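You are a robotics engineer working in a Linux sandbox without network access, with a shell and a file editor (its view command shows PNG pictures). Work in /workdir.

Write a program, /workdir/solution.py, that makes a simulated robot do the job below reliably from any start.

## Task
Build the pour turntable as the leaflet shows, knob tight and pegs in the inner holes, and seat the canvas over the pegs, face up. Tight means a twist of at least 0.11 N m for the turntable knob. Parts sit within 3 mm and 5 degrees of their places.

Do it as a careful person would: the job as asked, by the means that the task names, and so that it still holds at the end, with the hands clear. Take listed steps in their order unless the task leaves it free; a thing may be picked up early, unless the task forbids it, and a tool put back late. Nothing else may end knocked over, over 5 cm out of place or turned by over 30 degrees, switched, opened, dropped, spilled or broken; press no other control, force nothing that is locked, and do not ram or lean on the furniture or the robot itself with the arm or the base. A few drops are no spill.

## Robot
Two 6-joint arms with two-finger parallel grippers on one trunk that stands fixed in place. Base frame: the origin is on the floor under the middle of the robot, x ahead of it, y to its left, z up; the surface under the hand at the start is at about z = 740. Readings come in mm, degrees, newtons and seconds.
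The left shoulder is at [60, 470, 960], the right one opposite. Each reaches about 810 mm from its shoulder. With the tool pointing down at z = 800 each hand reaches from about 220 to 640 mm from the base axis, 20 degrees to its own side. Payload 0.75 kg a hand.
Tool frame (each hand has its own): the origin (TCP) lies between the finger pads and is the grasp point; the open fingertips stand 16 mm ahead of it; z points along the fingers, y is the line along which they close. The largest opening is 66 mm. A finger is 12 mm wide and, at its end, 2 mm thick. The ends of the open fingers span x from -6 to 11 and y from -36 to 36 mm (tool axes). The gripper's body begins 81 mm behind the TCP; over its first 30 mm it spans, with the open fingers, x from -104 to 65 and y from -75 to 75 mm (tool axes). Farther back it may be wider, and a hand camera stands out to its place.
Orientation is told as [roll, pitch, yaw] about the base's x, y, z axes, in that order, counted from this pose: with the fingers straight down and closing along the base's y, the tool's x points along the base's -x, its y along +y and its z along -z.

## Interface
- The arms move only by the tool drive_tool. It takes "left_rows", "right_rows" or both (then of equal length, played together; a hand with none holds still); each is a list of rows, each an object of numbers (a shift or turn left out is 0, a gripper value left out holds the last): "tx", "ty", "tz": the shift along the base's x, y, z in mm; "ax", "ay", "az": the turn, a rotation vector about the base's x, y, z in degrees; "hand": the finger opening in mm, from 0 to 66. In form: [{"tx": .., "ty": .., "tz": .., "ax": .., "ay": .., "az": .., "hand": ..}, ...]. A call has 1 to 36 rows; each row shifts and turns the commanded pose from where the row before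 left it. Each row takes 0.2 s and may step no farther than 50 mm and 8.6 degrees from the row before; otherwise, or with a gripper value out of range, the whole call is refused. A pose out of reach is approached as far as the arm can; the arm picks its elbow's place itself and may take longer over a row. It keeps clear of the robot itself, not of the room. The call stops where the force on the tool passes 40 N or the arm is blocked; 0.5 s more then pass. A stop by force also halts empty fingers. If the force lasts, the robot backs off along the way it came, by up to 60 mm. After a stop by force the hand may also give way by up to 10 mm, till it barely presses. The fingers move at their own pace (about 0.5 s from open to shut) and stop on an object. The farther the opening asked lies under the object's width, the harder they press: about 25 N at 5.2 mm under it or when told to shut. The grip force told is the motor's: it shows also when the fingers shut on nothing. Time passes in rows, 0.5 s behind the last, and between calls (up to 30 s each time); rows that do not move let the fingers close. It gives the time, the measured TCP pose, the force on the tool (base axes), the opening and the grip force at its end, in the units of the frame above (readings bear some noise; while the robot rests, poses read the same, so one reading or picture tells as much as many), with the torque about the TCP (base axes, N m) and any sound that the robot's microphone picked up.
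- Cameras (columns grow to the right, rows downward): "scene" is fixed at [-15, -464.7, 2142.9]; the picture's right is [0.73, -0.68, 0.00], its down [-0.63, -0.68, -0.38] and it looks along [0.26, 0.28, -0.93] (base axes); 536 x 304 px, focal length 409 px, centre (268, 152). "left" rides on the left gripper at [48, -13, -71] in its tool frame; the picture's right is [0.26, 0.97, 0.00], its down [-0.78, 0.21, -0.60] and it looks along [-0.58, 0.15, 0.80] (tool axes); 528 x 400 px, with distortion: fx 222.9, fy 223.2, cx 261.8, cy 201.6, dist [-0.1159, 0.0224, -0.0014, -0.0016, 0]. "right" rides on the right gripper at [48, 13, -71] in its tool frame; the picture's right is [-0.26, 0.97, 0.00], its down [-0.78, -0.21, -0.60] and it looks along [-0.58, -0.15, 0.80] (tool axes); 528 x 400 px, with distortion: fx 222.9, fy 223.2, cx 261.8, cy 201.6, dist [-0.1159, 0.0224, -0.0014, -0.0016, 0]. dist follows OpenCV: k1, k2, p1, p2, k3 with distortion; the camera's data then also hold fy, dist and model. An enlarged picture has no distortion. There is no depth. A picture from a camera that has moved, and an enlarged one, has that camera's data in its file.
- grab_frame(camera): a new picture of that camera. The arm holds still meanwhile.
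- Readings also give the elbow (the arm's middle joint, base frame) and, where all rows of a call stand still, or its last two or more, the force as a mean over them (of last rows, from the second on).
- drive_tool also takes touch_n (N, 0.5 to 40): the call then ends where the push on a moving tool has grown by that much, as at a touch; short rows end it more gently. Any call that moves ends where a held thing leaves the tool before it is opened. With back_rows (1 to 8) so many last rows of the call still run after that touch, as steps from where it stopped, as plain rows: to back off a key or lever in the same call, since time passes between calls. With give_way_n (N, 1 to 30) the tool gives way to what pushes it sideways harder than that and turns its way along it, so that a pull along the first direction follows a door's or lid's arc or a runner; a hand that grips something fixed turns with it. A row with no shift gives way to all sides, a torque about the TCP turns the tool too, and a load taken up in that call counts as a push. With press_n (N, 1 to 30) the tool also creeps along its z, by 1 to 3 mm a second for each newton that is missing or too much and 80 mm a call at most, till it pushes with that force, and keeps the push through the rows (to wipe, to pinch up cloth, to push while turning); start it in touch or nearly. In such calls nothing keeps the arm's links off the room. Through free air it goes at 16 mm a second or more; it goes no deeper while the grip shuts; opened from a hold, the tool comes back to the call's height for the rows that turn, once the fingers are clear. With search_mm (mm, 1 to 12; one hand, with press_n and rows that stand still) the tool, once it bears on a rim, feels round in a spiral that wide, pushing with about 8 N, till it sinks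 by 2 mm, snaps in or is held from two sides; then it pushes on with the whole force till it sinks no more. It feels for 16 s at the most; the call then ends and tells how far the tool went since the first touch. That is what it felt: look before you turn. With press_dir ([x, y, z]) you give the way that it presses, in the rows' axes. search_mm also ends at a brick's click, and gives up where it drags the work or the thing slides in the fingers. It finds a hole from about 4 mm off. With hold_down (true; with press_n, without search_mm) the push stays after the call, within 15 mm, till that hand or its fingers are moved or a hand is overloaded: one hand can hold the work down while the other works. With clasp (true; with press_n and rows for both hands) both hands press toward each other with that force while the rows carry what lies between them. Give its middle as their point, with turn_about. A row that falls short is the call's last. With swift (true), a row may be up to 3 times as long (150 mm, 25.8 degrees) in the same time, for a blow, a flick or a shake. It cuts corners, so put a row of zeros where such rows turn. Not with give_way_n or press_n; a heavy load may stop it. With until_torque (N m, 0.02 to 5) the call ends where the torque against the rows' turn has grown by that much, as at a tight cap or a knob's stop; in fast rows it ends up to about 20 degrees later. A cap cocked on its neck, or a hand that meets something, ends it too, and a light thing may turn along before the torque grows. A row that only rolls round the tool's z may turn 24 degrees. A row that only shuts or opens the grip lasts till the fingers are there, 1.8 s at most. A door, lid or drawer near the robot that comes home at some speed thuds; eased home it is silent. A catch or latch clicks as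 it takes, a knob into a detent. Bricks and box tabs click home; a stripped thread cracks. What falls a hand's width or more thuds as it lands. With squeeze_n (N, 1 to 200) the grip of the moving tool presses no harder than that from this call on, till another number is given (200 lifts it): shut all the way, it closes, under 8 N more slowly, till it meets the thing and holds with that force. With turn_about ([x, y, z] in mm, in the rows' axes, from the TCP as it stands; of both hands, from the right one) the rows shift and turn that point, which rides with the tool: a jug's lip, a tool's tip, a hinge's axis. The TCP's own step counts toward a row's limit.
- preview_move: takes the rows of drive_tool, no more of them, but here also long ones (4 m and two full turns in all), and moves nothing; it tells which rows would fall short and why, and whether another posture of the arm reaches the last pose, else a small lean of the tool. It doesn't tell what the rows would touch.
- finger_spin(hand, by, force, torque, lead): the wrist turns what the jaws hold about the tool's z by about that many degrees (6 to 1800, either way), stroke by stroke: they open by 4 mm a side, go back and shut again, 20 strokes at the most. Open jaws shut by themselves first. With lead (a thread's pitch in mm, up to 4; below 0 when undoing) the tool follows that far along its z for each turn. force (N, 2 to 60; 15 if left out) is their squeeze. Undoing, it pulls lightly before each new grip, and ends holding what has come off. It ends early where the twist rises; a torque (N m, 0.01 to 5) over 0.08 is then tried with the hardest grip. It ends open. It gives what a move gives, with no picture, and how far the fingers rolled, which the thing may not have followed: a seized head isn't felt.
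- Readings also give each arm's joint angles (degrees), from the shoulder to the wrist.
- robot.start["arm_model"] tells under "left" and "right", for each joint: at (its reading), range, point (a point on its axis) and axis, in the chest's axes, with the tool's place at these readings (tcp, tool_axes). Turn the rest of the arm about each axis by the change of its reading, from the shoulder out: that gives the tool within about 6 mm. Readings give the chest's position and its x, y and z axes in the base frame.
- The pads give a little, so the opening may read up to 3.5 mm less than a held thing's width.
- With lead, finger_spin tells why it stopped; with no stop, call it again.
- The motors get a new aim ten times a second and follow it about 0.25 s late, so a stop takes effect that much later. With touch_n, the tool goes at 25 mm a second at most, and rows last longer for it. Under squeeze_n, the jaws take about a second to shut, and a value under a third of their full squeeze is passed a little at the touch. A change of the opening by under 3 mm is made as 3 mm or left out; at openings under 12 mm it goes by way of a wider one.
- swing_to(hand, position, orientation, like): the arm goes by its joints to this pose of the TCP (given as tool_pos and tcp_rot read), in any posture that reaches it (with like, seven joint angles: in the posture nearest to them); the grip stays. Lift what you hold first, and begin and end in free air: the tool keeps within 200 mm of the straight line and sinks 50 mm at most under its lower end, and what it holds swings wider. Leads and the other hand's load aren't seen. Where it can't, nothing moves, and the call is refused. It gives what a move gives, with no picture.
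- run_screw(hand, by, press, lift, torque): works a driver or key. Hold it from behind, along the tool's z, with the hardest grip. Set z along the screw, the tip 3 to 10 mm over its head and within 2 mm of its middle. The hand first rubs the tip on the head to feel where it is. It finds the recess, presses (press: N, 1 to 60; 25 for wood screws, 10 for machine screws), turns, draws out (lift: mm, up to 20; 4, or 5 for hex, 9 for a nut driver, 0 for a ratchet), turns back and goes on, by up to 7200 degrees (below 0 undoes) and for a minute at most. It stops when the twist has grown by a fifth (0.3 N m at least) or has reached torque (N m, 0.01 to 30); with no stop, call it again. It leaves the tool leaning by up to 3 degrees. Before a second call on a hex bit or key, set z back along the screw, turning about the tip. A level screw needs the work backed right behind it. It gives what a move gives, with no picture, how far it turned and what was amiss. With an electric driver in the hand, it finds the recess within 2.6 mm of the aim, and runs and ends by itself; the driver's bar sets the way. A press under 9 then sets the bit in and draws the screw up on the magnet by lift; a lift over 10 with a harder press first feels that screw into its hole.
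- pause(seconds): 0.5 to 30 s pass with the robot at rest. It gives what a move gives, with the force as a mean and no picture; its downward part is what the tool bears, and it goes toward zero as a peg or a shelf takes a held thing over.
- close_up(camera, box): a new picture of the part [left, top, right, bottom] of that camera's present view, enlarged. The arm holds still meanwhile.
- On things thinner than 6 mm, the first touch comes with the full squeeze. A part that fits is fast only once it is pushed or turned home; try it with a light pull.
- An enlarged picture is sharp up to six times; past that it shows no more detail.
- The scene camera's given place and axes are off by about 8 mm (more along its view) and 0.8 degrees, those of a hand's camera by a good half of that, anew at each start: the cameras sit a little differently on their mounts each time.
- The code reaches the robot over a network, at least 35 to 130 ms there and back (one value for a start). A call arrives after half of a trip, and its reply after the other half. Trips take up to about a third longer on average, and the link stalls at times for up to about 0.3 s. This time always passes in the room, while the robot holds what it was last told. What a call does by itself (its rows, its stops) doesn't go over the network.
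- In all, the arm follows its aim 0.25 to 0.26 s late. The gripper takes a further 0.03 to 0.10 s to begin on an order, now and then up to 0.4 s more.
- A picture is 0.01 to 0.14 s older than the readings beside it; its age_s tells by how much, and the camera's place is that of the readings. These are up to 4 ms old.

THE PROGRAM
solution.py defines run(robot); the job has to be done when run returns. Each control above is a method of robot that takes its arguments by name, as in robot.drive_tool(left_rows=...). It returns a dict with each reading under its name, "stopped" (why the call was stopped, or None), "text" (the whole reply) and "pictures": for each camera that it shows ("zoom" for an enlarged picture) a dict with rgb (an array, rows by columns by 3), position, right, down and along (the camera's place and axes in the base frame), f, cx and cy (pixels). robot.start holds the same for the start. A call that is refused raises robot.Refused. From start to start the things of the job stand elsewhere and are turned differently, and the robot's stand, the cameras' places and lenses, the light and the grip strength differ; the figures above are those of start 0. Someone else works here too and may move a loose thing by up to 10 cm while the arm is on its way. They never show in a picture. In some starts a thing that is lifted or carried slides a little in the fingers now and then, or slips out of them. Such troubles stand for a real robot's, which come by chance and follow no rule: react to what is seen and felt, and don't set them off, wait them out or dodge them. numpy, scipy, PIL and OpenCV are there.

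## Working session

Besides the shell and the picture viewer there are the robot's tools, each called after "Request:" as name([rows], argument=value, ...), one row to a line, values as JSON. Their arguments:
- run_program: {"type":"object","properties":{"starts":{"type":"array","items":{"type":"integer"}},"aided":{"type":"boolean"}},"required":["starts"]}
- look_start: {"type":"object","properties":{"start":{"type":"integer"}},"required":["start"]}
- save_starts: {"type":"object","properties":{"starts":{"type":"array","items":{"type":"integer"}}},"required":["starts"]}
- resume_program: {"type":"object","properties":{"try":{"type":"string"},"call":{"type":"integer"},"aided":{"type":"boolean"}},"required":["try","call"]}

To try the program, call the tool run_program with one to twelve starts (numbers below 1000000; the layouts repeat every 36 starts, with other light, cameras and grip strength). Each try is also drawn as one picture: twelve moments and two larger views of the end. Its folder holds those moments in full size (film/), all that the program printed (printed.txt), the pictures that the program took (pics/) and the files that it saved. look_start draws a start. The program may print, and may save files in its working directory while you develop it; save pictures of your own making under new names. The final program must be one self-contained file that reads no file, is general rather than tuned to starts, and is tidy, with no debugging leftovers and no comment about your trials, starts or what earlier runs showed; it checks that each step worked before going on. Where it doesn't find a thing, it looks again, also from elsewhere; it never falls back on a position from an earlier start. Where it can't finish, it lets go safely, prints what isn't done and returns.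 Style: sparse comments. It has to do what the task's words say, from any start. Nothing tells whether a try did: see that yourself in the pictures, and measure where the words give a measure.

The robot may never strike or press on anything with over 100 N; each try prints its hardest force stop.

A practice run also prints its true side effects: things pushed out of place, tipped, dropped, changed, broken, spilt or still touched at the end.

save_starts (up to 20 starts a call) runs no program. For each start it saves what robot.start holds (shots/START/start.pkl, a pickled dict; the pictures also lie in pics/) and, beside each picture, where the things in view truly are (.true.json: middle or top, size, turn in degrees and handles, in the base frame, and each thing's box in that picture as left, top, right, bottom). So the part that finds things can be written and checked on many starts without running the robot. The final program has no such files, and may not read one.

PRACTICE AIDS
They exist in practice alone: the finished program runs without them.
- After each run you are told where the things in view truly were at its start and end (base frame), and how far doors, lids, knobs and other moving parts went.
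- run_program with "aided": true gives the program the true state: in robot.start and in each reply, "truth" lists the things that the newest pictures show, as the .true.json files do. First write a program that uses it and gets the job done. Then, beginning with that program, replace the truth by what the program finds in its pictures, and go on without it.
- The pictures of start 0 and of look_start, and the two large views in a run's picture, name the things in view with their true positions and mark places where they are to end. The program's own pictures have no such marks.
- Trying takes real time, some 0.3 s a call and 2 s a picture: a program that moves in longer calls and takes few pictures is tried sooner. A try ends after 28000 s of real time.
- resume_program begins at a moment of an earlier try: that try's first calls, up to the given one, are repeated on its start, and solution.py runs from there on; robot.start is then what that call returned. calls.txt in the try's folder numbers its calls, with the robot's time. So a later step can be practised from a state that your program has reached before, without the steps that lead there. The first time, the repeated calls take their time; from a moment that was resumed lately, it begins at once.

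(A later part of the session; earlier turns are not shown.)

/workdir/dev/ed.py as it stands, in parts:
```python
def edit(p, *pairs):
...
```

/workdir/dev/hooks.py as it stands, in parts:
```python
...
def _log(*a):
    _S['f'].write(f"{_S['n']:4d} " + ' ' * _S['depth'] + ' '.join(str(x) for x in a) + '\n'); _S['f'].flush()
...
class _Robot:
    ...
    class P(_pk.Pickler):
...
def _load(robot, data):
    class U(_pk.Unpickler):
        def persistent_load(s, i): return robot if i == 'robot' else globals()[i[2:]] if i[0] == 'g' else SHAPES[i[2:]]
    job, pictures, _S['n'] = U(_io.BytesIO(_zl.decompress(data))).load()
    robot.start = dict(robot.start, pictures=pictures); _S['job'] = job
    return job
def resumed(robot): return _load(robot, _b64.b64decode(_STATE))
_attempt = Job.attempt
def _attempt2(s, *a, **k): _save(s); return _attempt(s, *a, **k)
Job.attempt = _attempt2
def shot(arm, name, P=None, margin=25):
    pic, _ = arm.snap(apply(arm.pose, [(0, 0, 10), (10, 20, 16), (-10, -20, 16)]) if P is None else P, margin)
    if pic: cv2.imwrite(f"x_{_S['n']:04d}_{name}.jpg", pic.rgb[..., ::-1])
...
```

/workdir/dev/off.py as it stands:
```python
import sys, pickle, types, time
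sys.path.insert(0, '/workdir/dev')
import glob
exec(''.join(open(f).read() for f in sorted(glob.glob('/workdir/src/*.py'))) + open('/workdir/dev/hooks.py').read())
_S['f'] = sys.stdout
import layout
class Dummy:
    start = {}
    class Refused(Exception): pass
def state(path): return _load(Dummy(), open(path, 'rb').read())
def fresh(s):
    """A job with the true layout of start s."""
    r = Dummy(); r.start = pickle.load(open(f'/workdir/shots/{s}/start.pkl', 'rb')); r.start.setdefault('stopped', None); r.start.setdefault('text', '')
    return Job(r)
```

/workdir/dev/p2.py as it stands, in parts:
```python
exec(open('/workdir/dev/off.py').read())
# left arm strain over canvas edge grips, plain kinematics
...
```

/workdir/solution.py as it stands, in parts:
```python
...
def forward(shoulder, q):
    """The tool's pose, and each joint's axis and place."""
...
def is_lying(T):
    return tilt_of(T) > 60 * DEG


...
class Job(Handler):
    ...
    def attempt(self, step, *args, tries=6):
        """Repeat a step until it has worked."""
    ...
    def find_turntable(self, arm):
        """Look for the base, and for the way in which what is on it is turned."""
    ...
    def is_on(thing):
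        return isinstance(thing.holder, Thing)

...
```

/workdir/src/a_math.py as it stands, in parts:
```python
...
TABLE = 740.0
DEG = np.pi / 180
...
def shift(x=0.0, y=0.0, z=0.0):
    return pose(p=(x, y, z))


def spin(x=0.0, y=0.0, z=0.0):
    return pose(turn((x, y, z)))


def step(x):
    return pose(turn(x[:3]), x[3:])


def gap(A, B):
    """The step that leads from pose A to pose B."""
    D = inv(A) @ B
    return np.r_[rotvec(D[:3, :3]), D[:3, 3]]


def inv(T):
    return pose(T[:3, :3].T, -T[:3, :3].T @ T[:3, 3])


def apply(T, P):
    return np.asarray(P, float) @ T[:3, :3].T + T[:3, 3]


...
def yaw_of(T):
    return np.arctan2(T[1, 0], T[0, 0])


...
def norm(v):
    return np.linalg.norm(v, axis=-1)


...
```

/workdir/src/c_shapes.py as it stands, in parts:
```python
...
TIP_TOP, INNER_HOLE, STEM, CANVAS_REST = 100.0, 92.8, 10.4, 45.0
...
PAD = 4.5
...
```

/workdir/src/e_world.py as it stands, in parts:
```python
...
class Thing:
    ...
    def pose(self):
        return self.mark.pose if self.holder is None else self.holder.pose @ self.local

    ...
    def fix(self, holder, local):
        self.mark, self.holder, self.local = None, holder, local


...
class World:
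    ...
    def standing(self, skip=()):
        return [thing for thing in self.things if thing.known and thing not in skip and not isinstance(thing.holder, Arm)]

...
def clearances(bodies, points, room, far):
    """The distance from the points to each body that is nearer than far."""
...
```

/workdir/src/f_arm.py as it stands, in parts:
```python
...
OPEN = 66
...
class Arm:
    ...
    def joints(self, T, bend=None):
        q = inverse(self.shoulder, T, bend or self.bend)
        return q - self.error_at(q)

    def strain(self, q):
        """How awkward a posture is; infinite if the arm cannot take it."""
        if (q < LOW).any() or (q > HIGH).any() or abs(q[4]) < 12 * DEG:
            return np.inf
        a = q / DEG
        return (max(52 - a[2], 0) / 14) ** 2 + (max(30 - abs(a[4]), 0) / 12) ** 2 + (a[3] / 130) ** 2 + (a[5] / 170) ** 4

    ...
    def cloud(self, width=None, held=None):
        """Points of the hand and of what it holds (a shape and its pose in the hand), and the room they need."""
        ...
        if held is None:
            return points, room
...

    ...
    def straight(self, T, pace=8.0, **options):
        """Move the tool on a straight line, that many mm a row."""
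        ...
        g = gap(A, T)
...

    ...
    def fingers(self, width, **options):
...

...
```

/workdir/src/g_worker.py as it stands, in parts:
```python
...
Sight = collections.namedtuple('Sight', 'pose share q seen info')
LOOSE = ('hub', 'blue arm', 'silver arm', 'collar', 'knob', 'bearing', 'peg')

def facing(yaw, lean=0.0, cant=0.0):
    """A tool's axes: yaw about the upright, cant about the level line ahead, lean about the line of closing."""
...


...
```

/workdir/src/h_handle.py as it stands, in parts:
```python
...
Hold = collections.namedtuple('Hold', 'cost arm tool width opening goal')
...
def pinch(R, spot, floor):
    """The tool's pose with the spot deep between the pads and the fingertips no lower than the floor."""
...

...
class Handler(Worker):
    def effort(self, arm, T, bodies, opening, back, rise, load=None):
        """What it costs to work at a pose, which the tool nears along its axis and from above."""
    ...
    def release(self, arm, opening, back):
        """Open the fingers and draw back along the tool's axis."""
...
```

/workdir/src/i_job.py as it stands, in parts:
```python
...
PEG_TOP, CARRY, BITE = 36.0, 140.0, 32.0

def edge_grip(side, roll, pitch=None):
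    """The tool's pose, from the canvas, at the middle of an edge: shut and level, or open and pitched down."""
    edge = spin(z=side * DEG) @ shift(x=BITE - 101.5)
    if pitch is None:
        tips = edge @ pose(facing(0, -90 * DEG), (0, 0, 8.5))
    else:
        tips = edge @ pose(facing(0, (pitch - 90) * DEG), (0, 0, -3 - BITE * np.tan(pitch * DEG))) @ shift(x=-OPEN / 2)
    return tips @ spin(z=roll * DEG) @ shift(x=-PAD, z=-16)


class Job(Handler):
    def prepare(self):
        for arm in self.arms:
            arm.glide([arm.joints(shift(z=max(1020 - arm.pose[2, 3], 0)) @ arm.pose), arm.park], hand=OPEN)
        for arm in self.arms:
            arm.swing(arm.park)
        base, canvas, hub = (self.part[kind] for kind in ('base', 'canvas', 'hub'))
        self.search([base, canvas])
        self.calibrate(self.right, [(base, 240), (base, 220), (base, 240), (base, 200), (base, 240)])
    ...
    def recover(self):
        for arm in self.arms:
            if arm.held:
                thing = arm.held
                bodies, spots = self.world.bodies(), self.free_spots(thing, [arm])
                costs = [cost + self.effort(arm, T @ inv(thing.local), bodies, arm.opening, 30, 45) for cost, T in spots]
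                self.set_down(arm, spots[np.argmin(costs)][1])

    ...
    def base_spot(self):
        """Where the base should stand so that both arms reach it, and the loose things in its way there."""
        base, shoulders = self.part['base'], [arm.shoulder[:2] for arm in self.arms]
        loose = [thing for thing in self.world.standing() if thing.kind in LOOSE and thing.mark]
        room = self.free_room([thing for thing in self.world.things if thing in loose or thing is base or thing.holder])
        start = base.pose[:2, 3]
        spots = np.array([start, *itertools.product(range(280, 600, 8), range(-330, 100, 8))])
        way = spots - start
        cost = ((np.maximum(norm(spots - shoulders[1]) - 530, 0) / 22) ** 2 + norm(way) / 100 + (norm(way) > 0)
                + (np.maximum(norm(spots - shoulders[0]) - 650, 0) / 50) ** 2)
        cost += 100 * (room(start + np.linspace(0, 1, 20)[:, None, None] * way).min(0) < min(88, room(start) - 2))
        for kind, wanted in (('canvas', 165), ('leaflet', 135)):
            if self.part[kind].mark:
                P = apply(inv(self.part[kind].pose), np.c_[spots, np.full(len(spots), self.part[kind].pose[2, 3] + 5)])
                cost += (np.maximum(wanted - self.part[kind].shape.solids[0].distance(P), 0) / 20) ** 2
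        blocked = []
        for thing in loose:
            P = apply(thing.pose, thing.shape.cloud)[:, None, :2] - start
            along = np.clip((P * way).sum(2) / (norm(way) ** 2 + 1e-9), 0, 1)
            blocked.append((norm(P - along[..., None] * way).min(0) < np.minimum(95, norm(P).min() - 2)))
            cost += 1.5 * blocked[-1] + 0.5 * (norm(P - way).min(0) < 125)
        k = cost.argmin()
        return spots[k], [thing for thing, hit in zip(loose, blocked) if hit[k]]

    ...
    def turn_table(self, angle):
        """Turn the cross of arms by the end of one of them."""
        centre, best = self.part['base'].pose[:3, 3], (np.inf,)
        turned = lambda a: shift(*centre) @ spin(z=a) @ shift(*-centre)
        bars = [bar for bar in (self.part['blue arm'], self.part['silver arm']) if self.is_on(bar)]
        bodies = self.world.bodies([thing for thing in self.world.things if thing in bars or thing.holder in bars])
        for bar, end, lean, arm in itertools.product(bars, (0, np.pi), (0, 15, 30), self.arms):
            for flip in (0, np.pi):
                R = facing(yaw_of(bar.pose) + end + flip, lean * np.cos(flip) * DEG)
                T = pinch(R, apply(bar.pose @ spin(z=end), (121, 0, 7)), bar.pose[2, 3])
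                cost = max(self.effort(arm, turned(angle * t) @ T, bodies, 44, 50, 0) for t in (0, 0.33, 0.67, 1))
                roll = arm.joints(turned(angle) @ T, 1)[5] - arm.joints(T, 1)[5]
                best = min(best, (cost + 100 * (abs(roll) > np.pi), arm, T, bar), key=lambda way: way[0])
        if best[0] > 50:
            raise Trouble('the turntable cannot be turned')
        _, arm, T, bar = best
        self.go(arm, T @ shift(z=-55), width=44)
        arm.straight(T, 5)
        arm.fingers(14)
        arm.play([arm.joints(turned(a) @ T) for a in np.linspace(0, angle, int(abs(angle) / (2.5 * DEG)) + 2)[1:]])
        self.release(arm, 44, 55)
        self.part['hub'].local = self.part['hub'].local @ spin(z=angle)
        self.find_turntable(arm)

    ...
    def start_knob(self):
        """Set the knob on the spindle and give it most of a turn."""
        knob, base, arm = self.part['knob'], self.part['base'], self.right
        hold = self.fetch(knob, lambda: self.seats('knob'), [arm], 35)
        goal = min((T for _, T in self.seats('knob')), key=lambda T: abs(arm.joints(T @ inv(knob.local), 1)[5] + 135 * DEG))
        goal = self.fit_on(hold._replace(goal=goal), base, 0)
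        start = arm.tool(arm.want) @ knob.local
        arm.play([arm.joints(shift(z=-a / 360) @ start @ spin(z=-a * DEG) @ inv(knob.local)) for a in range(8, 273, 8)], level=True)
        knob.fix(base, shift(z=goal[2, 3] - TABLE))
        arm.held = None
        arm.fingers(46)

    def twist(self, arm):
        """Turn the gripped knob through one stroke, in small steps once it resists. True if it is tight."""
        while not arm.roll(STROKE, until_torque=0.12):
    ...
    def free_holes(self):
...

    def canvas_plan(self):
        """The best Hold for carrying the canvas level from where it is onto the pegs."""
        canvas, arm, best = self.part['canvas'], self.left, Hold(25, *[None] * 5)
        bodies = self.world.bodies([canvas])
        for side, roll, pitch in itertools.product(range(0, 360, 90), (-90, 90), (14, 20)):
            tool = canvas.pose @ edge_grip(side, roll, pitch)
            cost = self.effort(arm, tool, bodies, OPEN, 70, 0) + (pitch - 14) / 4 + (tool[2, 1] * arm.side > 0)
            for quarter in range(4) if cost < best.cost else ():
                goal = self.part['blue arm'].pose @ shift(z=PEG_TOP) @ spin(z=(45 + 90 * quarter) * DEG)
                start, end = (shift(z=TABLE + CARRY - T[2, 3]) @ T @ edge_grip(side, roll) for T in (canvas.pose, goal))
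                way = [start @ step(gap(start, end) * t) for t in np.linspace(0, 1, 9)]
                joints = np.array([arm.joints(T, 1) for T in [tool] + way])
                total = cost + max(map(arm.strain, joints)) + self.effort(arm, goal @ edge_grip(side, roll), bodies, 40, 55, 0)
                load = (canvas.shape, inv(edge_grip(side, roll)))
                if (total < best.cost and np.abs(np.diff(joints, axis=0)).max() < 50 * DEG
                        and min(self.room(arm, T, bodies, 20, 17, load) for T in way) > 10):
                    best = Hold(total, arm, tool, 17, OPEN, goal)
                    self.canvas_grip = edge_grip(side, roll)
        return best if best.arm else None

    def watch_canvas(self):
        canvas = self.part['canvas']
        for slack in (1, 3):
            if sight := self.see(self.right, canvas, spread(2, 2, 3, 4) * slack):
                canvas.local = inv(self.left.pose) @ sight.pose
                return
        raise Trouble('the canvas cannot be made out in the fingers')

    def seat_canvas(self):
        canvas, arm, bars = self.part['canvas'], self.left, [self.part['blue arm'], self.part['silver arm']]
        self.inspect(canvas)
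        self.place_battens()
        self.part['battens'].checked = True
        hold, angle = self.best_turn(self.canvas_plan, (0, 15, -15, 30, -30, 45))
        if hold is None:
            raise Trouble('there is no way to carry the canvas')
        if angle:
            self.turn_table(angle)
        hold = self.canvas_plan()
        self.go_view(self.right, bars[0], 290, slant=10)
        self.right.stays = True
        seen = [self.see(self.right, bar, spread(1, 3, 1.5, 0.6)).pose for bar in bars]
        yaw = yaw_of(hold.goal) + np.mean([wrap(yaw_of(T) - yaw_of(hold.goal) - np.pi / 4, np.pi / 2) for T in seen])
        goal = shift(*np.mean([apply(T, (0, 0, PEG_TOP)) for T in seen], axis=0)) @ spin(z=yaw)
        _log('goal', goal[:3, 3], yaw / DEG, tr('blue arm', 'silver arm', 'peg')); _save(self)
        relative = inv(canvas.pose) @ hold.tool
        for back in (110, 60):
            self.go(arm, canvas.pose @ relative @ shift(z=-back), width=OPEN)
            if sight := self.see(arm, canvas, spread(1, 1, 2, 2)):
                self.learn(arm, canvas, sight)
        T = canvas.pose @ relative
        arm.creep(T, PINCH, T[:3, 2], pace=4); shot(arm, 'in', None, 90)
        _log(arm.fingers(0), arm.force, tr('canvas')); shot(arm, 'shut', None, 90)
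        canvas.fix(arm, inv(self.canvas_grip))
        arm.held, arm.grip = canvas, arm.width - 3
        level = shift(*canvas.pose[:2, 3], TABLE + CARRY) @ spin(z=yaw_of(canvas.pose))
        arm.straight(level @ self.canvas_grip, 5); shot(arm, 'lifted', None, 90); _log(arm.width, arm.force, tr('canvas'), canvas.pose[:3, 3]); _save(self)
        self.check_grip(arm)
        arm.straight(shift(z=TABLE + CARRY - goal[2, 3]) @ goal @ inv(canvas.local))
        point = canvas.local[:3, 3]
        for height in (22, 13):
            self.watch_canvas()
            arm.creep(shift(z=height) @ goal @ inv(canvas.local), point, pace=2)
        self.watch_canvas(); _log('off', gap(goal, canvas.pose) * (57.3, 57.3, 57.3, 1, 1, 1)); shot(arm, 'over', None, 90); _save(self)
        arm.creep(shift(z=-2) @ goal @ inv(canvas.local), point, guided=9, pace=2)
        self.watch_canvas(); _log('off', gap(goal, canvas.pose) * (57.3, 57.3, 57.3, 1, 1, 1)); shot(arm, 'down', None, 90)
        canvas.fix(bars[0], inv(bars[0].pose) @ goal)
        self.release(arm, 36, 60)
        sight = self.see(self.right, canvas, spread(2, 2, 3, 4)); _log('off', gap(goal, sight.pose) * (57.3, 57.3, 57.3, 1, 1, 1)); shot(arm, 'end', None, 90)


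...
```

```bash
cd /workdir && cat > dev/p1.py <<'E'
exec(open('/workdir/dev/off.py').read())
for run in ('026_start1', '027_start9', '027_start6'):
  job = state(sorted(glob.glob(f'/workdir/runs/{run}/state*'))[-1])
  for peg in job.pegs: peg.fix(None, None)
  for (bar, x), peg in zip(job.free_holes(), job.pegs): peg.fix(bar, shift(x, 0, 12 - STEM))
  canvas, arm = job.part['canvas'], job.left
  bodies = job.world.bodies([canvas]); names = [t.kind for t in job.world.standing([canvas])]
  print(run, canvas.pose[:3, 3], yaw_of(canvas.pose) / DEG, job.part['base'].pose[:3, 3], job.part['rack'].known and job.part['rack'].pose[:3, 3])
  def why(T, w, load=None):
      pts, room = arm.cloud(w, load); P = apply(T, pts)
      return {n: round(float(clearances([b], P, room, 30).min())) for n, b in zip(names, bodies) if clearances([b], P, room, 30).min() < 30}, round((P[:, 2] - room).min() - TABLE)
  for side, roll, pitch in itertools.product(range(0, 360, 90), (-90, 90), (14, 20)):
      tool = canvas.pose @ edge_grip(side, roll, pitch)
      if arm.strain(arm.joints(tool, 1)) < 9: print(' pick', side, roll, pitch, job.effort(arm, tool, bodies, OPEN, 70, 0), why(tool, OPEN), why(tool @ shift(z=-70), OPEN), (arm.joints(tool, 1) / DEG).round())
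  for yaw in (-30, -15, 0, 15):
      goal = shift(*job.part['base'].pose[:2, 3], TABLE + 103.4) @ spin(z=yaw * DEG)
      job.part['hub'].local = job.part['hub'].local @ spin(z=yaw * DEG + np.pi / 4 - yaw_of(job.part['blue arm'].pose)); bodies = job.world.bodies([canvas])
      T = goal @ edge_grip(270, 90)
      print(' put', yaw, job.effort(arm, T, bodies, 40, 55, 0), why(T, 40), (arm.joints(T, 1) / DEG).round(), (arm.joints(T @ shift(z=-55), 1) / DEG).round())
E
python3 dev/p1.py
```

```text
026_start1 [408.9 258.9 785. ] -0.429197949368024 [379.6 -27.4 740. ] [225.9 257.3 740. ]
 pick 0 -90 14 inf ({'battens': 13, 'rack': -4, 'platform': -23}, 11) ({'rack': 27, 'platform': -21}, 28) [-68.  38. 144. 109.  76.  88.]
 pick 0 -90 20 inf ({'battens': 13, 'rack': 3, 'platform': -9}, 18) ({'platform': -20}, 42) [-66.  34. 144. 111.  68.  92.]
 pick 0 90 14 inf ({'battens': 15, 'rack': -4, 'platform': -23}, 11) ({'rack': 27, 'platform': -21}, 28) [-69.  38. 142. 108.  75. -90.]
 pick 0 90 20 inf ({'battens': 15, 'rack': 3, 'platform': -9}, 18) ({'platform': -20}, 42) [-67.  34. 143. 109.  68. -87.]
 pick 270 -90 14 1.0042181589510337 ({'battens': 10}, 11) ({}, 28) [ 11.  43. 115. -78.  79.  69.]
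 pick 270 -90 20 0.9886172055604949 ({'battens': 10}, 18) ({}, 42) [  9.  40. 116. -77.  74.  67.]
 pick 270 90 14 1.1466047797430767 ({'battens': 10}, 11) ({}, 28) [  11.   43.  116.  -78.   79. -109.]
 pick 270 90 20 1.1517665341978514 ({'battens': 10}, 18) ({}, 42) [   9.   39.  118.  -77.   73. -112.]
 put -30 inf ({'battens': 30, 'peg': 23}, 32) [ -27.   62.   68.  -91.   90. -138.] [ -21.   63.   66.  -88.   95. -139.]
 put -15 inf ({'battens': 29, 'peg': 23}, 32) [ -28.   52.   92. -104.   80. -123.] [ -21.   51.   95.  -99.   85. -122.]
 put 0 inf ({'battens': 30, 'peg': 23}, 32) [ -33.   46.  110. -124.   75. -109.] [ -25.   44.  116. -118.   80. -107.]
 put 15 inf ({'battens': 30, 'peg': 23}, 32) [ -42.   42.  121. -149.   75.  -98.] [ -36.   41.  131. -144.   82.  -94.]
027_start9 [511.3 211.1 784.9] -0.02231430683247501 [404.  -35.7 740. ] [333.2 212.2 740. ]
 pick 0 -90 14 inf ({'battens': 14, 'rack': -4}, 11) ({'rack': 27, 'platform': -4}, 28) [-54.  40. 125. 120.  67. 104.]
 pick 0 -90 20 5.099012666247157 ({'battens': 14, 'rack': 3}, 18) ({'platform': 20}, 42) [-53.  37. 125. 119.  59. 107.]
 pick 0 90 14 inf ({'blue arm': 20, 'battens': 14, 'rack': -4}, 11) ({'rack': 27, 'platform': -4}, 28) [-55.  41. 124. 119.  66. -75.]
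 pick 0 90 20 4.989873580435702 ({'blue arm': 20, 'battens': 14, 'rack': 3}, 18) ({'platform': 20}, 42) [-54.  38. 124. 117.  59. -72.]
 pick 270 -90 14 1.056362584502941 ({'battens': 10}, 11) ({}, 28) [  2.  52.  90. -81.  78.  53.]
 pick 270 -90 20 1.0234951613806986 ({'battens': 10}, 18) ({}, 42) [  1.  50.  91. -78.  73.  51.]
 pick 270 90 14 1.342170654505248 ({'battens': 10}, 11) ({}, 28) [   2.   51.   93.  -82.   78. -125.]
 pick 270 90 20 1.3370122979287127 ({'battens': 10}, 18) ({}, 42) [   1.   49.   94.  -79.   73. -128.]
 put -30 inf ({'battens': 0, 'peg': 23}, 32) [ -27.   67.   58.  -90.   90. -144.] [ -22.   68.   55.  -87.   95. -145.]
 put -15 inf ({'battens': -10, 'peg': 23}, 32) [ -28.   55.   85. -102.   80. -128.] [ -22.   54.   88.  -97.   84. -126.]
 put 0 inf ({'battens': -7, 'rack': 17, 'peg': 23}, 32) [ -33.   48.  104. -121.   74. -113.] [ -25.   46.  110. -115.   78. -110.]
 put 15 1.6931637394676144 ({'battens': 12, 'rack': 17, 'peg': 23}, 32) [ -41.   44.  116. -146.   72. -100.] [ -35.   41.  126. -141.   79.  -97.]
027_start6 [510.9 209.5 784.9] 0.07246233203729775 [469.8 -73.3 740. ] [331.2 207.4 740. ]
 pick 0 -90 14 inf ({'battens': 14, 'rack': -4}, 11) ({'rack': 27, 'platform': -4}, 28) [-55.  40. 126. 121.  67. 103.]
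 pick 0 -90 20 5.15716148132403 ({'battens': 14, 'rack': 3}, 18) ({'platform': 20}, 42) [-53.  37. 125. 120.  59. 106.]
 pick 0 90 14 inf ({'battens': 14, 'rack': -4}, 11) ({'rack': 27, 'platform': -4}, 28) [-56.  41. 124. 120.  67. -76.]
 pick 0 90 20 5.018485683653101 ({'battens': 14, 'rack': 3}, 18) ({'platform': 20}, 42) [-54.  38. 124. 118.  59. -72.]
 pick 270 -90 14 0.9437132255834239 ({'battens': 11}, 11) ({}, 28) [  1.  52.  91. -80.  78.  53.]
 pick 270 -90 20 0.912497016097445 ({'battens': 11}, 18) ({}, 42) [  0.  49.  92. -77.  73.  50.]
 pick 270 90 14 1.2360610074127063 ({'battens': 11}, 11) ({}, 28) [   1.   51.   93.  -81.   78. -126.]
 pick 270 90 20 1.2330198502266936 ({'battens': 11}, 18) ({}, 42) [   0.   48.   94.  -78.   73. -128.]
 put -30 inf ({'battens': 30, 'peg': 23}, 32) [ -28.   88.   11.  -90.   91. -170.] [ -23.   88.   11.  -89.   95. -170.]
 put -15 inf ({'battens': 25, 'peg': 23}, 32) [ -29.   67.   57.  -98.   77. -144.] [ -23.   65.   62.  -95.   82. -142.]
 put 0 inf ({'battens': 28, 'peg': 23}, 32) [ -32.   56.   83. -116.   68. -126.] [ -27.   53.   91. -112.   73. -123.]
 put 15 inf ({'battens': 28, 'peg': 23}, 32) [ -39.   50.   98. -139.   63. -109.] [ -34.   46.  109. -136.   70. -106.]
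```

```bash
cd /workdir && cat dev/ed.py && python3 - <<'E'
exec(open('/workdir/dev/ed.py').read())
edit('src/i_job.py',
('def edge_grip(', 'class Job'), '''def edge_grip(side, roll, pitch=0, under=None):
    """The tool's pose, from the canvas, at the middle of an edge: shut, or open with a finger so far under the edge."""
    edge = spin(z=side * DEG) @ shift(x=-101.5, z=8.5 if under is None else -under)
    lower_finger = shift(x=0 if under is None else -OPEN / 2)
    return edge @ pose(facing(0, (pitch - 90) * DEG)) @ lower_finger @ spin(z=roll * DEG) @ shift(x=-PAD, z=BITE - 16)


def between(A, B, n):
    return [A @ step(gap(A, B) * t) for t in np.linspace(0, 1, n)]


''',
"""        for kind, wanted in (('canvas', 165), ('leaflet', 135)):""", """        for kind, wanted in (('canvas', 180), ('leaflet', 135)):""",
"""np.maximum(norm(spots - shoulders[0]) - 650, 0) / 50""", """np.maximum(norm(spots - shoulders[0]) - 660, 0) / 50""",
('        bodies = self.world.bodies([thing for thing in self.world.things if thing in bars or', '        if best[0] > 50:'),
'''        riders = [thing for thing in self.world.things if thing in bars or thing.holder in bars]
        bodies, pegs = self.world.bodies(riders), self.world.bodies(set(self.world.things) - set(riders) | set(bars))
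        for bar, end, x, lean, arm in itertools.product(bars, (0, np.pi), (122, 58), (0, 15, 30), self.arms):
            for flip in (0, np.pi):
                R = facing(yaw_of(bar.pose) + end + flip, lean * np.cos(flip) * DEG)
                T = pinch(R, apply(bar.pose @ spin(z=end), (x, 0, 7)), bar.pose[2, 3])
                cost = max(self.effort(arm, turned(angle * t) @ T, bodies, 44, 50, 0) for t in (0, 0.33, 0.67, 1))
                roll = arm.joints(turned(angle) @ T, 1)[5] - arm.joints(T, 1)[5]
                if cost < best[0] and abs(roll) < np.pi and self.room(arm, T, pegs, 9, 20) > 4:
                    best = (cost, arm, T)
''',
"        _, arm, T, bar = best\n", "        _, arm, T = best\n",
('    def canvas_plan(self):', '    def watch_canvas'), '''    def canvas_plan(self):
        """The best Hold for carrying the canvas level from where it is onto the pegs."""
        canvas, arm, best = self.part['canvas'], self.left, Hold(25, *[None] * 5)
        bodies = self.world.bodies([canvas])
        for side, roll, pitch in itertools.product(range(0, 360, 90), (-90, 90), (14, 20)):
            tool, grip = canvas.pose @ edge_grip(side, roll, pitch, 4), edge_grip(side, roll)
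            cost = self.effort(arm, tool, bodies, OPEN, 70, 0) + (pitch - 14) / 4
            for quarter in range(4) if cost < best.cost else ():
                goal = self.part['blue arm'].pose @ shift(z=PEG_TOP) @ spin(z=(45 + 90 * quarter) * DEG)
                way = between(*(shift(z=TABLE + CARRY - T[2, 3]) @ T @ grip for T in (canvas.pose, goal)), 9)
                joints = np.array([arm.joints(T, 1) for T in [tool] + way])
                total = (cost + max(map(arm.strain, joints)) + self.effort(arm, goal @ grip, bodies, OPEN, 3, 30)
                         + self.effort(arm, goal @ edge_grip(side, roll, 14, 12), bodies, OPEN, 60, 0))
                if (total < best.cost and np.abs(np.diff(joints, axis=0)).max() < 50 * DEG
                        and min(self.room(arm, T, bodies, 20, 17, (canvas.shape, inv(grip))) for T in way) > 10):
                    best = Hold(total, arm, tool, (side, roll), OPEN, goal)
        return best if best.arm else None

''',
"self.canvas_grip))\n        arm.held", "grip))\n        arm.held",
"level @ self.canvas_grip", "level @ grip",
"        hold = self.canvas_plan()\n", "        hold = self.canvas_plan()\n        grip = edge_grip(*hold.width)\n",
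"        self.release(arm, 36, 60)\n", "        arm.held = None\n        arm.fingers(OPEN); shot(arm, 'open', None, 90)\n        arm.straight(goal @ edge_grip(*hold.width, 14, 12), 5)\n        arm.straight(arm.tool(arm.want) @ shift(z=-60))\n",
"(0, 15, -15, 30, -30, 45))", "(0, 10, -10, 20, -20, 30, -30, 45))",
)
E
cat > dev/p1.py <<'E'
exec(open('/workdir/dev/off.py').read())
print(edge_grip(0, 90), edge_grip(0, 90, 14, 4))
for run in ('026_start1', '027_start9', '027_start6', '027_start11'):
  job = state(sorted(glob.glob(f'/workdir/runs/{run}/state*'))[-1])
  for peg in job.pegs: peg.fix(None, None)
  for (bar, x), peg in zip(job.free_holes(), job.pegs): peg.fix(bar, shift(x, 0, 12 - STEM))
  out = []
  for a in range(-40, 50, 10):
    job.part['hub'].local = job.part['hub'].local @ spin(z=a * DEG + np.pi / 4 - yaw_of(job.part['blue arm'].pose))
    h = job.canvas_plan()
    out.append((a, h and (round(float(h.cost), 1), h.width)))
  print(run, out)
E
python3 dev/p1.py
```

```text
def edit(p, *pairs):
    p='/workdir/'+p; s=open(p).read()
    for a,b in zip(pairs[::2],pairs[1::2]):
        if isinstance(a,tuple):
            i=s.index(a[0]); j=s.index(a[1],i) if a[1] else len(s); s=s[:i]+b+s[j:]
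        else:
            assert a in s, (p,a); s=s.replace(a,b)
    open(p,'w').write(s)
[[ -0.    0.    1.  -85.5]
 [  1.    0.    0.   -4.5]
 [ -0.    1.   -0.    8.5]
 [  0.    0.    0.    1. ]] [[ -0.    0.2   1.  -78. ]
 [  1.    0.    0.   -4.5]
 [ -0.    1.   -0.2  24.1]
 [  0.    0.    0.    1. ]]
026_start1 [(-40, None), (-30, (2.2, (270, -90))), (-20, (2.4, (270, -90))), (-10, (2.8, (270, -90))), (0, (3.4, (270, -90))), (10, (4.2, (270, -90))), (20, (5.2, (270, -90))), (30, None), (40, None)]
027_start9 [(-40, None), (-30, None), (-20, None), (-10, None), (0, None), (10, None), (20, (5.1, (270, -90))), (30, None), (40, None)]
027_start6 [(-40, (10.9, (0, 90))), (-30, (11.2, (0, -90))), (-20, None), (-10, (4.2, (270, 90))), (0, (2.9, (270, -90))), (10, (3.6, (270, -90))), (20, (4.5, (270, -90))), (30, None), (40, None)]
027_start11 [(-40, None), (-30, None), (-20, (2.2, (270, -90))), (-10, (2.6, (270, -90))), (0, (3.1, (270, -90))), (10, (3.9, (270, -90))), (20, (4.9, (270, -90))), (30, None), (40, None)]
```

```bash
cd /workdir && cat > build.sh <<'E'
#!/bin/bash
# ./build.sh [dev [experiment.py|- [state.bin ...]]]
cd /workdir
cat src/*.py > solution.py
if [ "$1" = dev ]; then
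  cat dev/hooks.py >> solution.py
  [ -n "$2" ] && [ "$2" != - ] && cat "$2" >> solution.py
  shift; shift
  echo "_STATES = []" >> solution.py
  for f in "$@"; do echo "_STATES.append('$(base64 -w0 $f)')" >> solution.py; done
fi
python3 -c "import ast;ast.parse(open('solution.py').read())" && wc -lc solution.py
E
python3 - <<'E'
exec(open('/workdir/dev/ed.py').read())
edit('dev/hooks.py', "def resumed(robot): return _load(robot, _b64.b64decode(_STATE))",
"""def resumed(robot):
    start = robot.start
    off = lambda job: sum(norm(forward(a.shoulder, a.q)[0][:3, 3] - start[a.name + '_tool_pos']) for a in job.arms)
    job = _load(robot, _b64.b64decode(min(_STATES, key=lambda s: off(_load(robot, _b64.b64decode(s))))))
    _log('resumed', off(job)); return job""")
E
cat > dev/x6.py <<'E'

def experiment(robot):
    job = resumed(robot)
    job.find_turntable(job.right)
    for peg in sorted(job.pegs, key=lambda peg: (is_lying(peg.pose), -peg.pose[1, 3])):
        if not job.is_on(peg):
            job.attempt(job.set_peg, peg, tries=3)
    job.attempt(job.seat_canvas, tries=1)
E
ls runs/027_start6/state* runs/027_start11/state*; grep -n "attempt" runs/027_start6/log.txt runs/027_start11/log.txt | tail -22 | cut -c1-120
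./build.sh dev dev/x6.py runs/027_start6/state_0507.bin runs/027_start11/state_0555.bin
```

```text
runs/027_start11/state_0042.bin
runs/027_start11/state_0086.bin
runs/027_start11/state_0167.bin
runs/027_start11/state_0240.bin
runs/027_start11/state_0319.bin
runs/027_start11/state_0385.bin
runs/027_start11/state_0442.bin
runs/027_start11/state_0555.bin
runs/027_start11/state_0660.bin
runs/027_start6/state_0043.bin
runs/027_start6/state_0062.bin
runs/027_start6/state_0131.bin
runs/027_start6/state_0206.bin
runs/027_start6/state_0258.bin
runs/027_start6/state_0311.bin
runs/027_start6/state_0357.bin
runs/027_start6/state_0507.bin
runs/027_start6/state_0541.bin
runs/027_start6/log.txt:31:  43 attempt place_base [] t=87 real=57
runs/027_start6/log.txt:42:  62 attempt stack ['bearing'] t=119 real=74
runs/027_start6/log.txt:57: 131 attempt stack ['hub'] t=193 real=130
runs/027_start6/log.txt:72: 206 attempt stack ['blue arm'] t=280 real=214
runs/027_start6/log.txt:85: 258 attempt stack ['silver arm'] t=334 real=269
runs/027_start6/log.txt:100: 311 attempt stack ['collar'] t=397 real=329
runs/027_start6/log.txt:115: 357 attempt tighten [] t=450 real=388
runs/027_start6/log.txt:171: 507 attempt set_peg ['peg'] t=738 real=868
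runs/027_start6/log.txt:184: 541 CRASH TypeError("can't multiply sequence by non-int of type 'numpy.bool'") [('run', 200
runs/027_start11/log.txt:31:  42 attempt place_base [] t=82 real=57
runs/027_start11/log.txt:53:  86 attempt stack ['bearing'] t=146 real=94
runs/027_start11/log.txt:68: 167 attempt stack ['hub'] t=225 real=156
runs/027_start11/log.txt:81: 240 attempt stack ['blue arm'] t=300 real=219
runs/027_start11/log.txt:102: 319 attempt stack ['silver arm'] t=394 real=328
runs/027_start11/log.txt:119: 385 attempt stack ['collar'] t=464 real=408
runs/027_start11/log.txt:132: 442 attempt tighten [] t=526 real=476
runs/027_start11/log.txt:163: 555 attempt set_peg ['peg'] t=755 real=911
runs/027_start11/log.txt:206: 660 CRASH Trouble('the silver arm is no longer where it was') [('run', 2002), ('run', 1855
  2135 244088 solution.py
```

Request:
resume_program(try="runs/027_start6", call=507, aided=true)

```text
start 6: the program ran to its end; ended at 1085 s after 284 calls; force stops 0; side effects: none; picture: runs/028_start6/film.png
truly, at the start (base frame, mm): turntable base middle [484.0, -90.0, 790.0], turned -80.0 degrees; thrust bearing middle [635.0, -426.0, 746.0], turned -132.0 degrees; turntable hub middle [552.0, -255.0, 756.0], turned 2.0 degrees; blue turntable arm middle [358.0, -185.0, 746.0], turned -92.0 degrees; silver turntable arm middle [512.0, -465.0, 746.0], turned -111.0 degrees; brass collar middle [649.0, -305.0, 746.0], turned 158.0 degrees; canvas peg middle [360.0, 370.0, 762.0], turned -99.0 degrees; canvas peg middle [373.0, 242.0, 762.0], turned 58.0 degrees; canvas peg middle [335.0, 185.0, 767.0], turned -90.0 degrees; canvas peg middle [345.0, 49.0, 762.0], turned -71.0 degrees; class canvas middle [515.0, 210.0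, 793.0], turned -90.0 degrees; turntable knob middle [638.0, -137.0, 747.0], turned 104.0 degrees
truly, at the end (base frame, mm): turntable base middle [473.0, -73.0, 790.0], turned -94.0 degrees; turntable hub middle [473.0, -73.0, 797.0], turned -5.0 degrees; blue turntable arm middle [473.0, -73.0, 813.0], turned 175.0 degrees; silver turntable arm middle [473.0, -73.0, 813.0], turned 85.0 degrees; brass collar middle [473.0, -73.0, 825.0], turned 138.0 degrees; canvas peg middle [381.0, -65.0, 830.0], turned -168.0 degrees; canvas peg middle [480.0, 18.0, 830.0], turned -31.0 degrees; canvas peg middle [465.0, -165.0, 830.0], turned -69.0 degrees; canvas peg middle [566.0, -81.0, 830.0], turned -59.0 degrees; class canvas middle [515.0, 210.0, 793.0], turned -90.0 degrees; turntable knob middle [473.0, -73.0, 839.0], turned -146.0 degrees; turntable leaflet middle [832.0, -81.0, 873.0], turned -85.0 degrees
AttributeError("'NoneType' object has no attribute 'width'")
```

Request:
resume_program(try="runs/027_start11", call=555, aided=true)

```text
start 11: the program ran to its end; ended at 1155 s after 347 calls; force stops 0; side effects: none; picture: runs/029_start11/film.png
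truly, at the start (base frame, mm): turntable base middle [425.0, 26.0, 790.0], turned 58.0 degrees; thrust bearing middle [242.0, -57.0, 746.0], turned -110.0 degrees; turntable hub middle [466.0, -238.0, 756.0], turned 149.0 degrees; blue turntable arm middle [286.0, -342.0, 746.0], turned -124.0 degrees; silver turntable arm middle [444.0, -500.0, 746.0], turned -8.0 degrees; brass collar middle [506.0, -418.0, 746.0], turned 118.0 degrees; canvas peg middle [260.0, 400.0, 762.0], turned -34.0 degrees; canvas peg middle [287.0, 328.0, 751.0], turned 94.0 degrees; canvas peg middle [235.0, 235.0, 767.0], turned -90.0 degrees; canvas peg middle [223.0, 65.0, 762.0], turned 56.0 degrees; class canvas middle [415.0, 260.0, 793.0], turned -90.0 degrees; turntable knob middle [298.0, -186.0, 747.0], turned 111.0 degrees; turntable leaflet middle [749.0, -135.0, 873.0], turned -83.0 degrees
truly, at the end (base frame, mm): turntable base middle [393.0, -32.0, 790.0], turned 69.0 degrees; turntable hub middle [393.0, -32.0, 797.0], turned 127.0 degrees; blue turntable arm middle [393.0, -32.0, 813.0], turned 128.0 degrees; silver turntable arm middle [393.0, -32.0, 813.0], turned 37.0 degrees; canvas peg middle [337.0, 41.0, 831.0], turned -27.0 degrees; canvas peg middle [466.0, 24.0, 830.0], turned 48.0 degrees; canvas peg middle [319.0, -88.0, 830.0], turned -18.0 degrees; class canvas middle [392.0, -33.0, 852.0], turned -98.0 degrees; turntable leaflet middle [749.0, -135.0, 873.0], turned -83.0 degrees
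```

```bash
cd /workdir && cut -c1-230 runs/029_start11/log.txt
```

```text
 555 resumed 2.1907559511357446
 558 see r blue arm share 0.83 n 226 d 241 off 2.5 err [-7.1 -2.8 -0.1] yaw 89.5 tilt 0.8/0
 558 attempt set_peg ['peg'] t=758 real=3
 558  inspect peg
 561   see l peg share 0.84 n 107 d 169 off 1.8 err [-2.5 -1.9  1.3] tilt 0.1/0
 561   learn peg [257.  398.3 740.1] err [-3.  -1.7  0.1] tilt 0.0/0
 562   see l peg share 0.93 n 116 d 186 off 3.5 err [-4.2 -1.3  1. ] tilt 89.8/90
 562   learn peg [260.4 325.2 751.5] err [-4.7 -1.2  0.5] tilt 90.0/90
 562  plan peg left cost 1.0 lean 12 open 41 q [-27.  12. 143.  12.  35.  23.] -> [340.  45. 809.] q [-57.  49.  55.   1.  87.   3.]
 564  see l peg share 0.93 n 113 d 159 off 0.7 err [-3.1 -1.3  0.6] tilt 0.0/0
 564  learn peg [256.8 398.7 740.1] err [-3.2 -1.3  0.1] tilt 0.0/0
 575  creep -> -0.2 n 9 entry: lat 0.5 0.3 0.4 ang 0.6 F0 3.5 after: maxlat 0.5 maxFxy 0.7 maxF 0.0 end F 3.0 3.4 3.5
 576  take width 21.6
 579  see l peg share 0.95 n 74 d 104 off 0.6 err [-3.7 -1.  -0.1] tilt 0.7/1 moved [-0.   0.2 -0.  -0.2  0.6 -0. ]
 581  see l silver arm share 0.92 n 82 d 170 off 0.7 err [-6.5 -2.4  0.4] yaw 89.6 tilt 0.2/0
 583  see l peg share 0.94 n 74 d 104 off 0.1 err [-5.7 -1.8  1.6] tilt 1.2/1 moved [ 0.   0.1 -0.  -0.   0.   0. ]
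 600  creep -> 0.5 n 17 entry: lat 1.1 0.4 0.6 ang 0.6 F0 2.0 after: maxlat 0.6 maxFxy 3.3 maxF 6.0 end F 6.0 5.9 7.3
 603  creep -> 26.9 n 3 entry: lat 0.3 ang 0.7 F0 13.6 after: maxlat 0.3 maxFxy 2.0 maxF 13.6 end F 13.6 14.8 17.3
 610  see l peg share 0.95 n 110 d 147 off 1.9 err [-6.3 -2.3  1.2] tilt 2.6/3
 610 attempt set_peg ['peg'] t=818 real=68
 610  plan peg none
 610  plan peg none
 610  plan peg none
 610  plan peg none
 610  plan peg none
 610  plan peg none
 610  plan peg none
 610  plan peg none
 610  plan peg none
 610  plan peg none
 610  move_aside peg
 610   plan peg left cost 7.7 lean 22 open 41 q [-48.  17. 142.  51.  28. -97.] -> [351. 467. 752.] q [-10.  23. 128.  35.  38. -98.]
 612   see l peg share 0.94 n 112 d 121 off 1.5 err [-3.7 -2.3  0.6] tilt 89.9/90
 612   learn peg [261.2 324.5 751.5] err [-3.8 -2.1  0.5] tilt 90.0/90
 623   creep -> -0.4 n 9 entry: lat 0.7 1.5 2.1 ang 0.8 F0 3.1 after: maxlat 2.1 maxFxy 2.7 maxF 0.0 end F 3.7 2.9 3.9
 624   take width 21.6
 627   see l peg share 0.95 n 78 d 68 off 1.1 err [-3.9 -2.  -0.4] tilt 90.5/90 moved [ 0.2  0.2 -0.   0.4 -1.  -0.4]
 629   see l peg share 0.94 n 78 d 68 off 0.0 err [-3.  -2.5 -0.3] tilt 90.8/91 moved [-0. -0.  0.  0.  0.  0.]
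 640   creep -> 2.3 n 11 entry: lat 0.8 0.7 0.8 ang 0.5 F0 2.8 after: maxlat 0.8 maxFxy 1.6 maxF 0.0 end F 3.2 2.3 6.8
 642  inspect peg
 645   see l peg share 0.92 n 115 d 141 off 12.3 err [-3.7 -2.9  0.3] tilt 89.8/90
 645   learn peg [352.3 465.9 751.5] err [-3.7 -3.   0.5] tilt 90.0/90
 645  plan peg left cost 2.4 lean 25 open 41 q [ 16.  30. 117. -21.  53. -29.] -> [467.  10. 809.] q [-32.  52.  73. -79.  58. 117.]
 647  see l peg share 0.91 n 113 d 134 off 0.8 err [-4.5 -3.   0.9] tilt 89.9/90
 647  learn peg [351.7 466.  751.6] err [-4.4 -2.9  0.6] tilt 90.0/90
 658  creep -> 0.2 n 9 entry: lat 0.7 0.4 0.1 ang 0.4 F0 2.9 after: maxlat 0.1 maxFxy 0.6 maxF 0.0 end F 2.5 2.0 2.7
 659  take width 21.6
 662  see l peg share 0.89 n 75 d 84 off 1.0 err [-4.  -3.3 -0.1] tilt 90.8/91 moved [ 0.2 -0.  -0.   0.2 -0.9 -0.4]
 664  see l blue arm share 0.91 n 109 d 165 off 1.4 err [-6.9 -4.2  0.6] yaw 87.8 tilt 0.5/0
 666  see l peg share 0.81 n 76 d 84 off 0.3 err [-6.2 -5.   0.2] tilt 2.3/1 moved [ 0.9  0.2  0.   0.  -0.2 -0.2]
 682  creep -> -0.4 n 16 entry: lat 0.6 1.0 0.7 ang 0.9 F0 2.2 after: maxlat 1.8 maxFxy 8.7 maxF 6.7 end F 6.7 5.9 6.0
 698  creep -> 24.4 n 16 entry: lat 2.0 ang 0.3 F0 5.8 after: maxlat 8.6 maxFxy 9.4 maxF 15.8 end F 15.8 15.8 16.4
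 705  see l peg share 0.76 n 79 d 126 off 1.4 err [-6.6 -6.4  1.2] tilt 2.4/2
 705 attempt set_peg ['peg'] t=933 real=225
 705  inspect peg
 708   see l peg share 0.88 n 106 d 167 off 4.2 err [-4.5 -1.6  0.8] tilt 0.2/0
 708   learn peg [230.3 233.2 745.1] err [-4.6 -1.8  0.1] tilt 0.0/0
 708  plan peg left cost 4.4 lean 18 open 41 q [-42.  16. 134. -32.  34. 120.] -> [304. -79. 809.] q [-66.  46.  63.   0.  53.   1.]
 710  see l peg share 0.88 n 107 d 155 off 0.6 err [-4.9 -2.3  0.4] tilt 0.1/0
 710  learn peg [229.9 232.7 745. ] err [-5.1 -2.3  0. ] tilt 0.0/0
 722  creep -> -0.9 n 10 entry: lat 0.2 0.9 1.0 ang 0.5 F0 3.0 after: maxlat 2.0 maxFxy 1.0 maxF 0.0 end F 3.2 2.3 2.3
 723  take width 21.6
 726  see l peg share 0.96 n 64 d 99 off 0.2 err [-5.3 -1.3 -0.2] tilt 0.4/1 moved [-0.   0.   0.   0.1 -0.2  0. ]
 728  see l blue arm share 0.78 n 94 d 164 off 2.0 err [-5.3 -3.8 -0.2] yaw -89.8 tilt 1.1/0
 730  see l peg share 0.94 n 64 d 99 off 0.1 err [-6.8 -2.4  1.8] tilt 1.5/1 moved [ 0.1  0.1  0.  -0.  -0.  -0.1]
 750  creep -> 0.3 n 20 entry: lat 0.7 1.0 0.1 ang 0.8 F0 2.0 after: maxlat 3.4 maxFxy 2.1 maxF 6.2 end F 5.3 6.5 9.4
 761  creep -> 30.5 n 11 entry: lat 3.7 ang 0.3 F0 9.6 after: maxlat 8.9 maxFxy 4.6 maxF 15.7 end F 15.7 15.1 16.3
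 768  see l peg share 0.86 n 106 d 138 off 6.2 err [-6.3 -2.2  2.6] tilt 2.4/2
 768 attempt set_peg ['peg'] t=1000 real=338
 768  inspect peg
 771   see r peg share 0.93 n 107 d 185 off 2.9 err [-4.5 -2.1  0.4] tilt 0.1/0
 771   learn peg [218.5  63.  740. ] err [-4.6 -2.   0. ] tilt 0.0/0
 771  plan peg right cost 0.7 lean 0 open 41 q [  74.   54.   59.    2.   64. -105.] -> [ 433. -118.  809.] q [ 44.  39.  73.   2.  64. -74.]
 773  see r peg share 0.94 n 108 d 177 off 0.6 err [-4.4 -1.4  0.2] tilt 0.2/0
 773  learn peg [218.6  63.6 740. ] err [-4.4 -1.4  0. ] tilt 0.1/0
 789  creep -> 0.2 n 14 entry: lat 0.4 0.8 0.6 ang 1.3 F0 2.3 after: maxlat 0.6 maxFxy 1.0 maxF 0.0 end F 2.3 2.2 2.2
 790  take width 21.6
 793  see r peg share 0.90 n 62 d 110 off 0.7 err [-4.3 -2.3  0.9] tilt 0.7/1 moved [-0.1 -0.2  0.   0.6 -0.   0.4]
 795  see r silver arm share 0.83 n 76 d 202 off 0.6 err [-5.4 -3.9  0.5] yaw 90.0 tilt 0.5/0
 797  see r peg share 0.95 n 64 d 110 off 0.3 err [-6.3 -4.8  2.3] tilt 1.6/2 moved [-0.   0.  -0.   0.1 -0.1  0.3]
 819  creep -> 1.2 n 22 entry: lat 0.2 0.6 0.9 ang 1.0 F0 2.1 after: maxlat 2.1 maxFxy 3.7 maxF 4.8 end F 4.8 5.0 4.6
 831  creep -> 39.1 n 12 entry: lat 2.3 ang 0.4 F0 7.3 after: maxlat 7.8 maxFxy 5.1 maxF 15.1 end F 14.8 15.5 17.0
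 838  see r peg share 0.93 n 108 d 144 off 5.6 err [-5.9 -4.4  2. ] tilt 0.1/0
 838 attempt seat_canvas [] t=1075 real=444
 838  inspect canvas
 842   see l canvas share 0.95 n 179 d 255 off 0.4 err [-4.1 -2.5  0.1] yaw -0.7 tilt 0.1/0
 842   learn canvas [410.9 257.4 784.9] err [-4.1 -2.6  0.4] yaw -0.7 tilt 0.1/0
 846  see r blue arm share 0.87 n 162 d 302 off 1.8 err [-6.4 -3.1  0.2] yaw 88.5 tilt 0.7/0
 847  see r silver arm share 0.88 n 161 d 302 off 2.0 err [-5.6 -2.6 -0.1] yaw -89.7 tilt 1.0/0
 847  goal [387.1 -34.8 843. ] -8.115088716411023 [([393.0, -32.0, 813.0], 128.0, 0), ([393.0, -32.0, 813.0], 37.0, 0), ([337.0, 41.0, 831.0], -27.0, 2), ([466.0, 24.0, 830.0], 48.0, 2), ([319.0, -88.0, 830.0], -18.0, 2), ([449.0,
 849  see l canvas share 0.93 n 168 d 258 off 3.9 err [-4.9 -6.  -1.2] yaw -0.4 tilt 0.1/0
 849  learn canvas [411.3 256.7 784.8] err [-3.7 -3.3  0.3] yaw -0.5 tilt 0.0/0
 851  see l canvas share 0.93 n 159 d 210 off 2.3 err [-2.8 -5.4 -0.1] yaw -0.6 tilt 0.1/0
 851  learn canvas [411.8 256.4 784.7] err [-3.2 -3.6  0.2] yaw -0.4 tilt 0.1/0
 867  creep -> 0.1 n 16 entry: lat 0.5 0.3 0.8 ang 0.5 F0 1.4 after: maxlat 0.8 maxFxy 1.5 maxF 0.0 end F 0.9 1.2 0.9
 869  13.5 [1.4 1.5 3.1] [([415.0, 257.0, 798.0], -90.0, 7)]
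 872  12.7 [ 4.5  0.9 -6.8] [([414.0, 260.0, 886.0], -90.0, 0)] [411.  253.1 875.4]
 875  see r canvas share 0.97 n 148 d 237 off 5.8 err [-4.5 -3.2 -1.3] yaw -0.9 tilt 0.9/1
 879  creep -> -1.0 n 4 entry: lat 5.0 1.0 0.7 ang 0.4 F0 1.8 after: maxlat 0.8 maxFxy 4.8 maxF 0.0 end F 2.1 1.8 2.1
 880  see r canvas share 0.99 n 146 d 244 off 0.4 err [-4.4 -3.2 -1.8] yaw -0.1 tilt 0.5/0
 885  creep -> -0.9 n 5 entry: lat 1.0 0.4 1.8 ang 0.8 F0 2.5 after: maxlat 1.8 maxFxy 6.2 maxF 0.0 end F 2.4 0.4 2.8
 886  see r canvas share 0.99 n 149 d 252 off 0.3 err [-5.  -3.  -1.5] yaw -0.1 tilt 0.4/0
 886  off [ 0.  -0.3  0.1 -0.  -0.2 12. ]
 894  creep -> 0.5 n 7 entry: lat 0.4 1.2 0.3 ang 0.5 F0 1.5 after: maxlat 0.4 maxFxy 5.9 maxF 2.6 end F 2.6 2.2 1.3
 895  see r canvas share 0.99 n 152 d 264 off 0.6 err [-5.6 -3.  -1.6] yaw -0.1 tilt 0.2/0
 895  off [ 0.2 -0.  -0.  -0.6 -0.2 -1.2]
 901  see r canvas share 0.99 n 153 d 262 off 0.9 err [-5.4 -2.4  0. ] yaw -0.2 tilt 0.4/0
 901  off [ 0.3  0.1 -0.1 -0.4 -0.6  0.5]
 902 END t=1155 real=519 in calls 487
```

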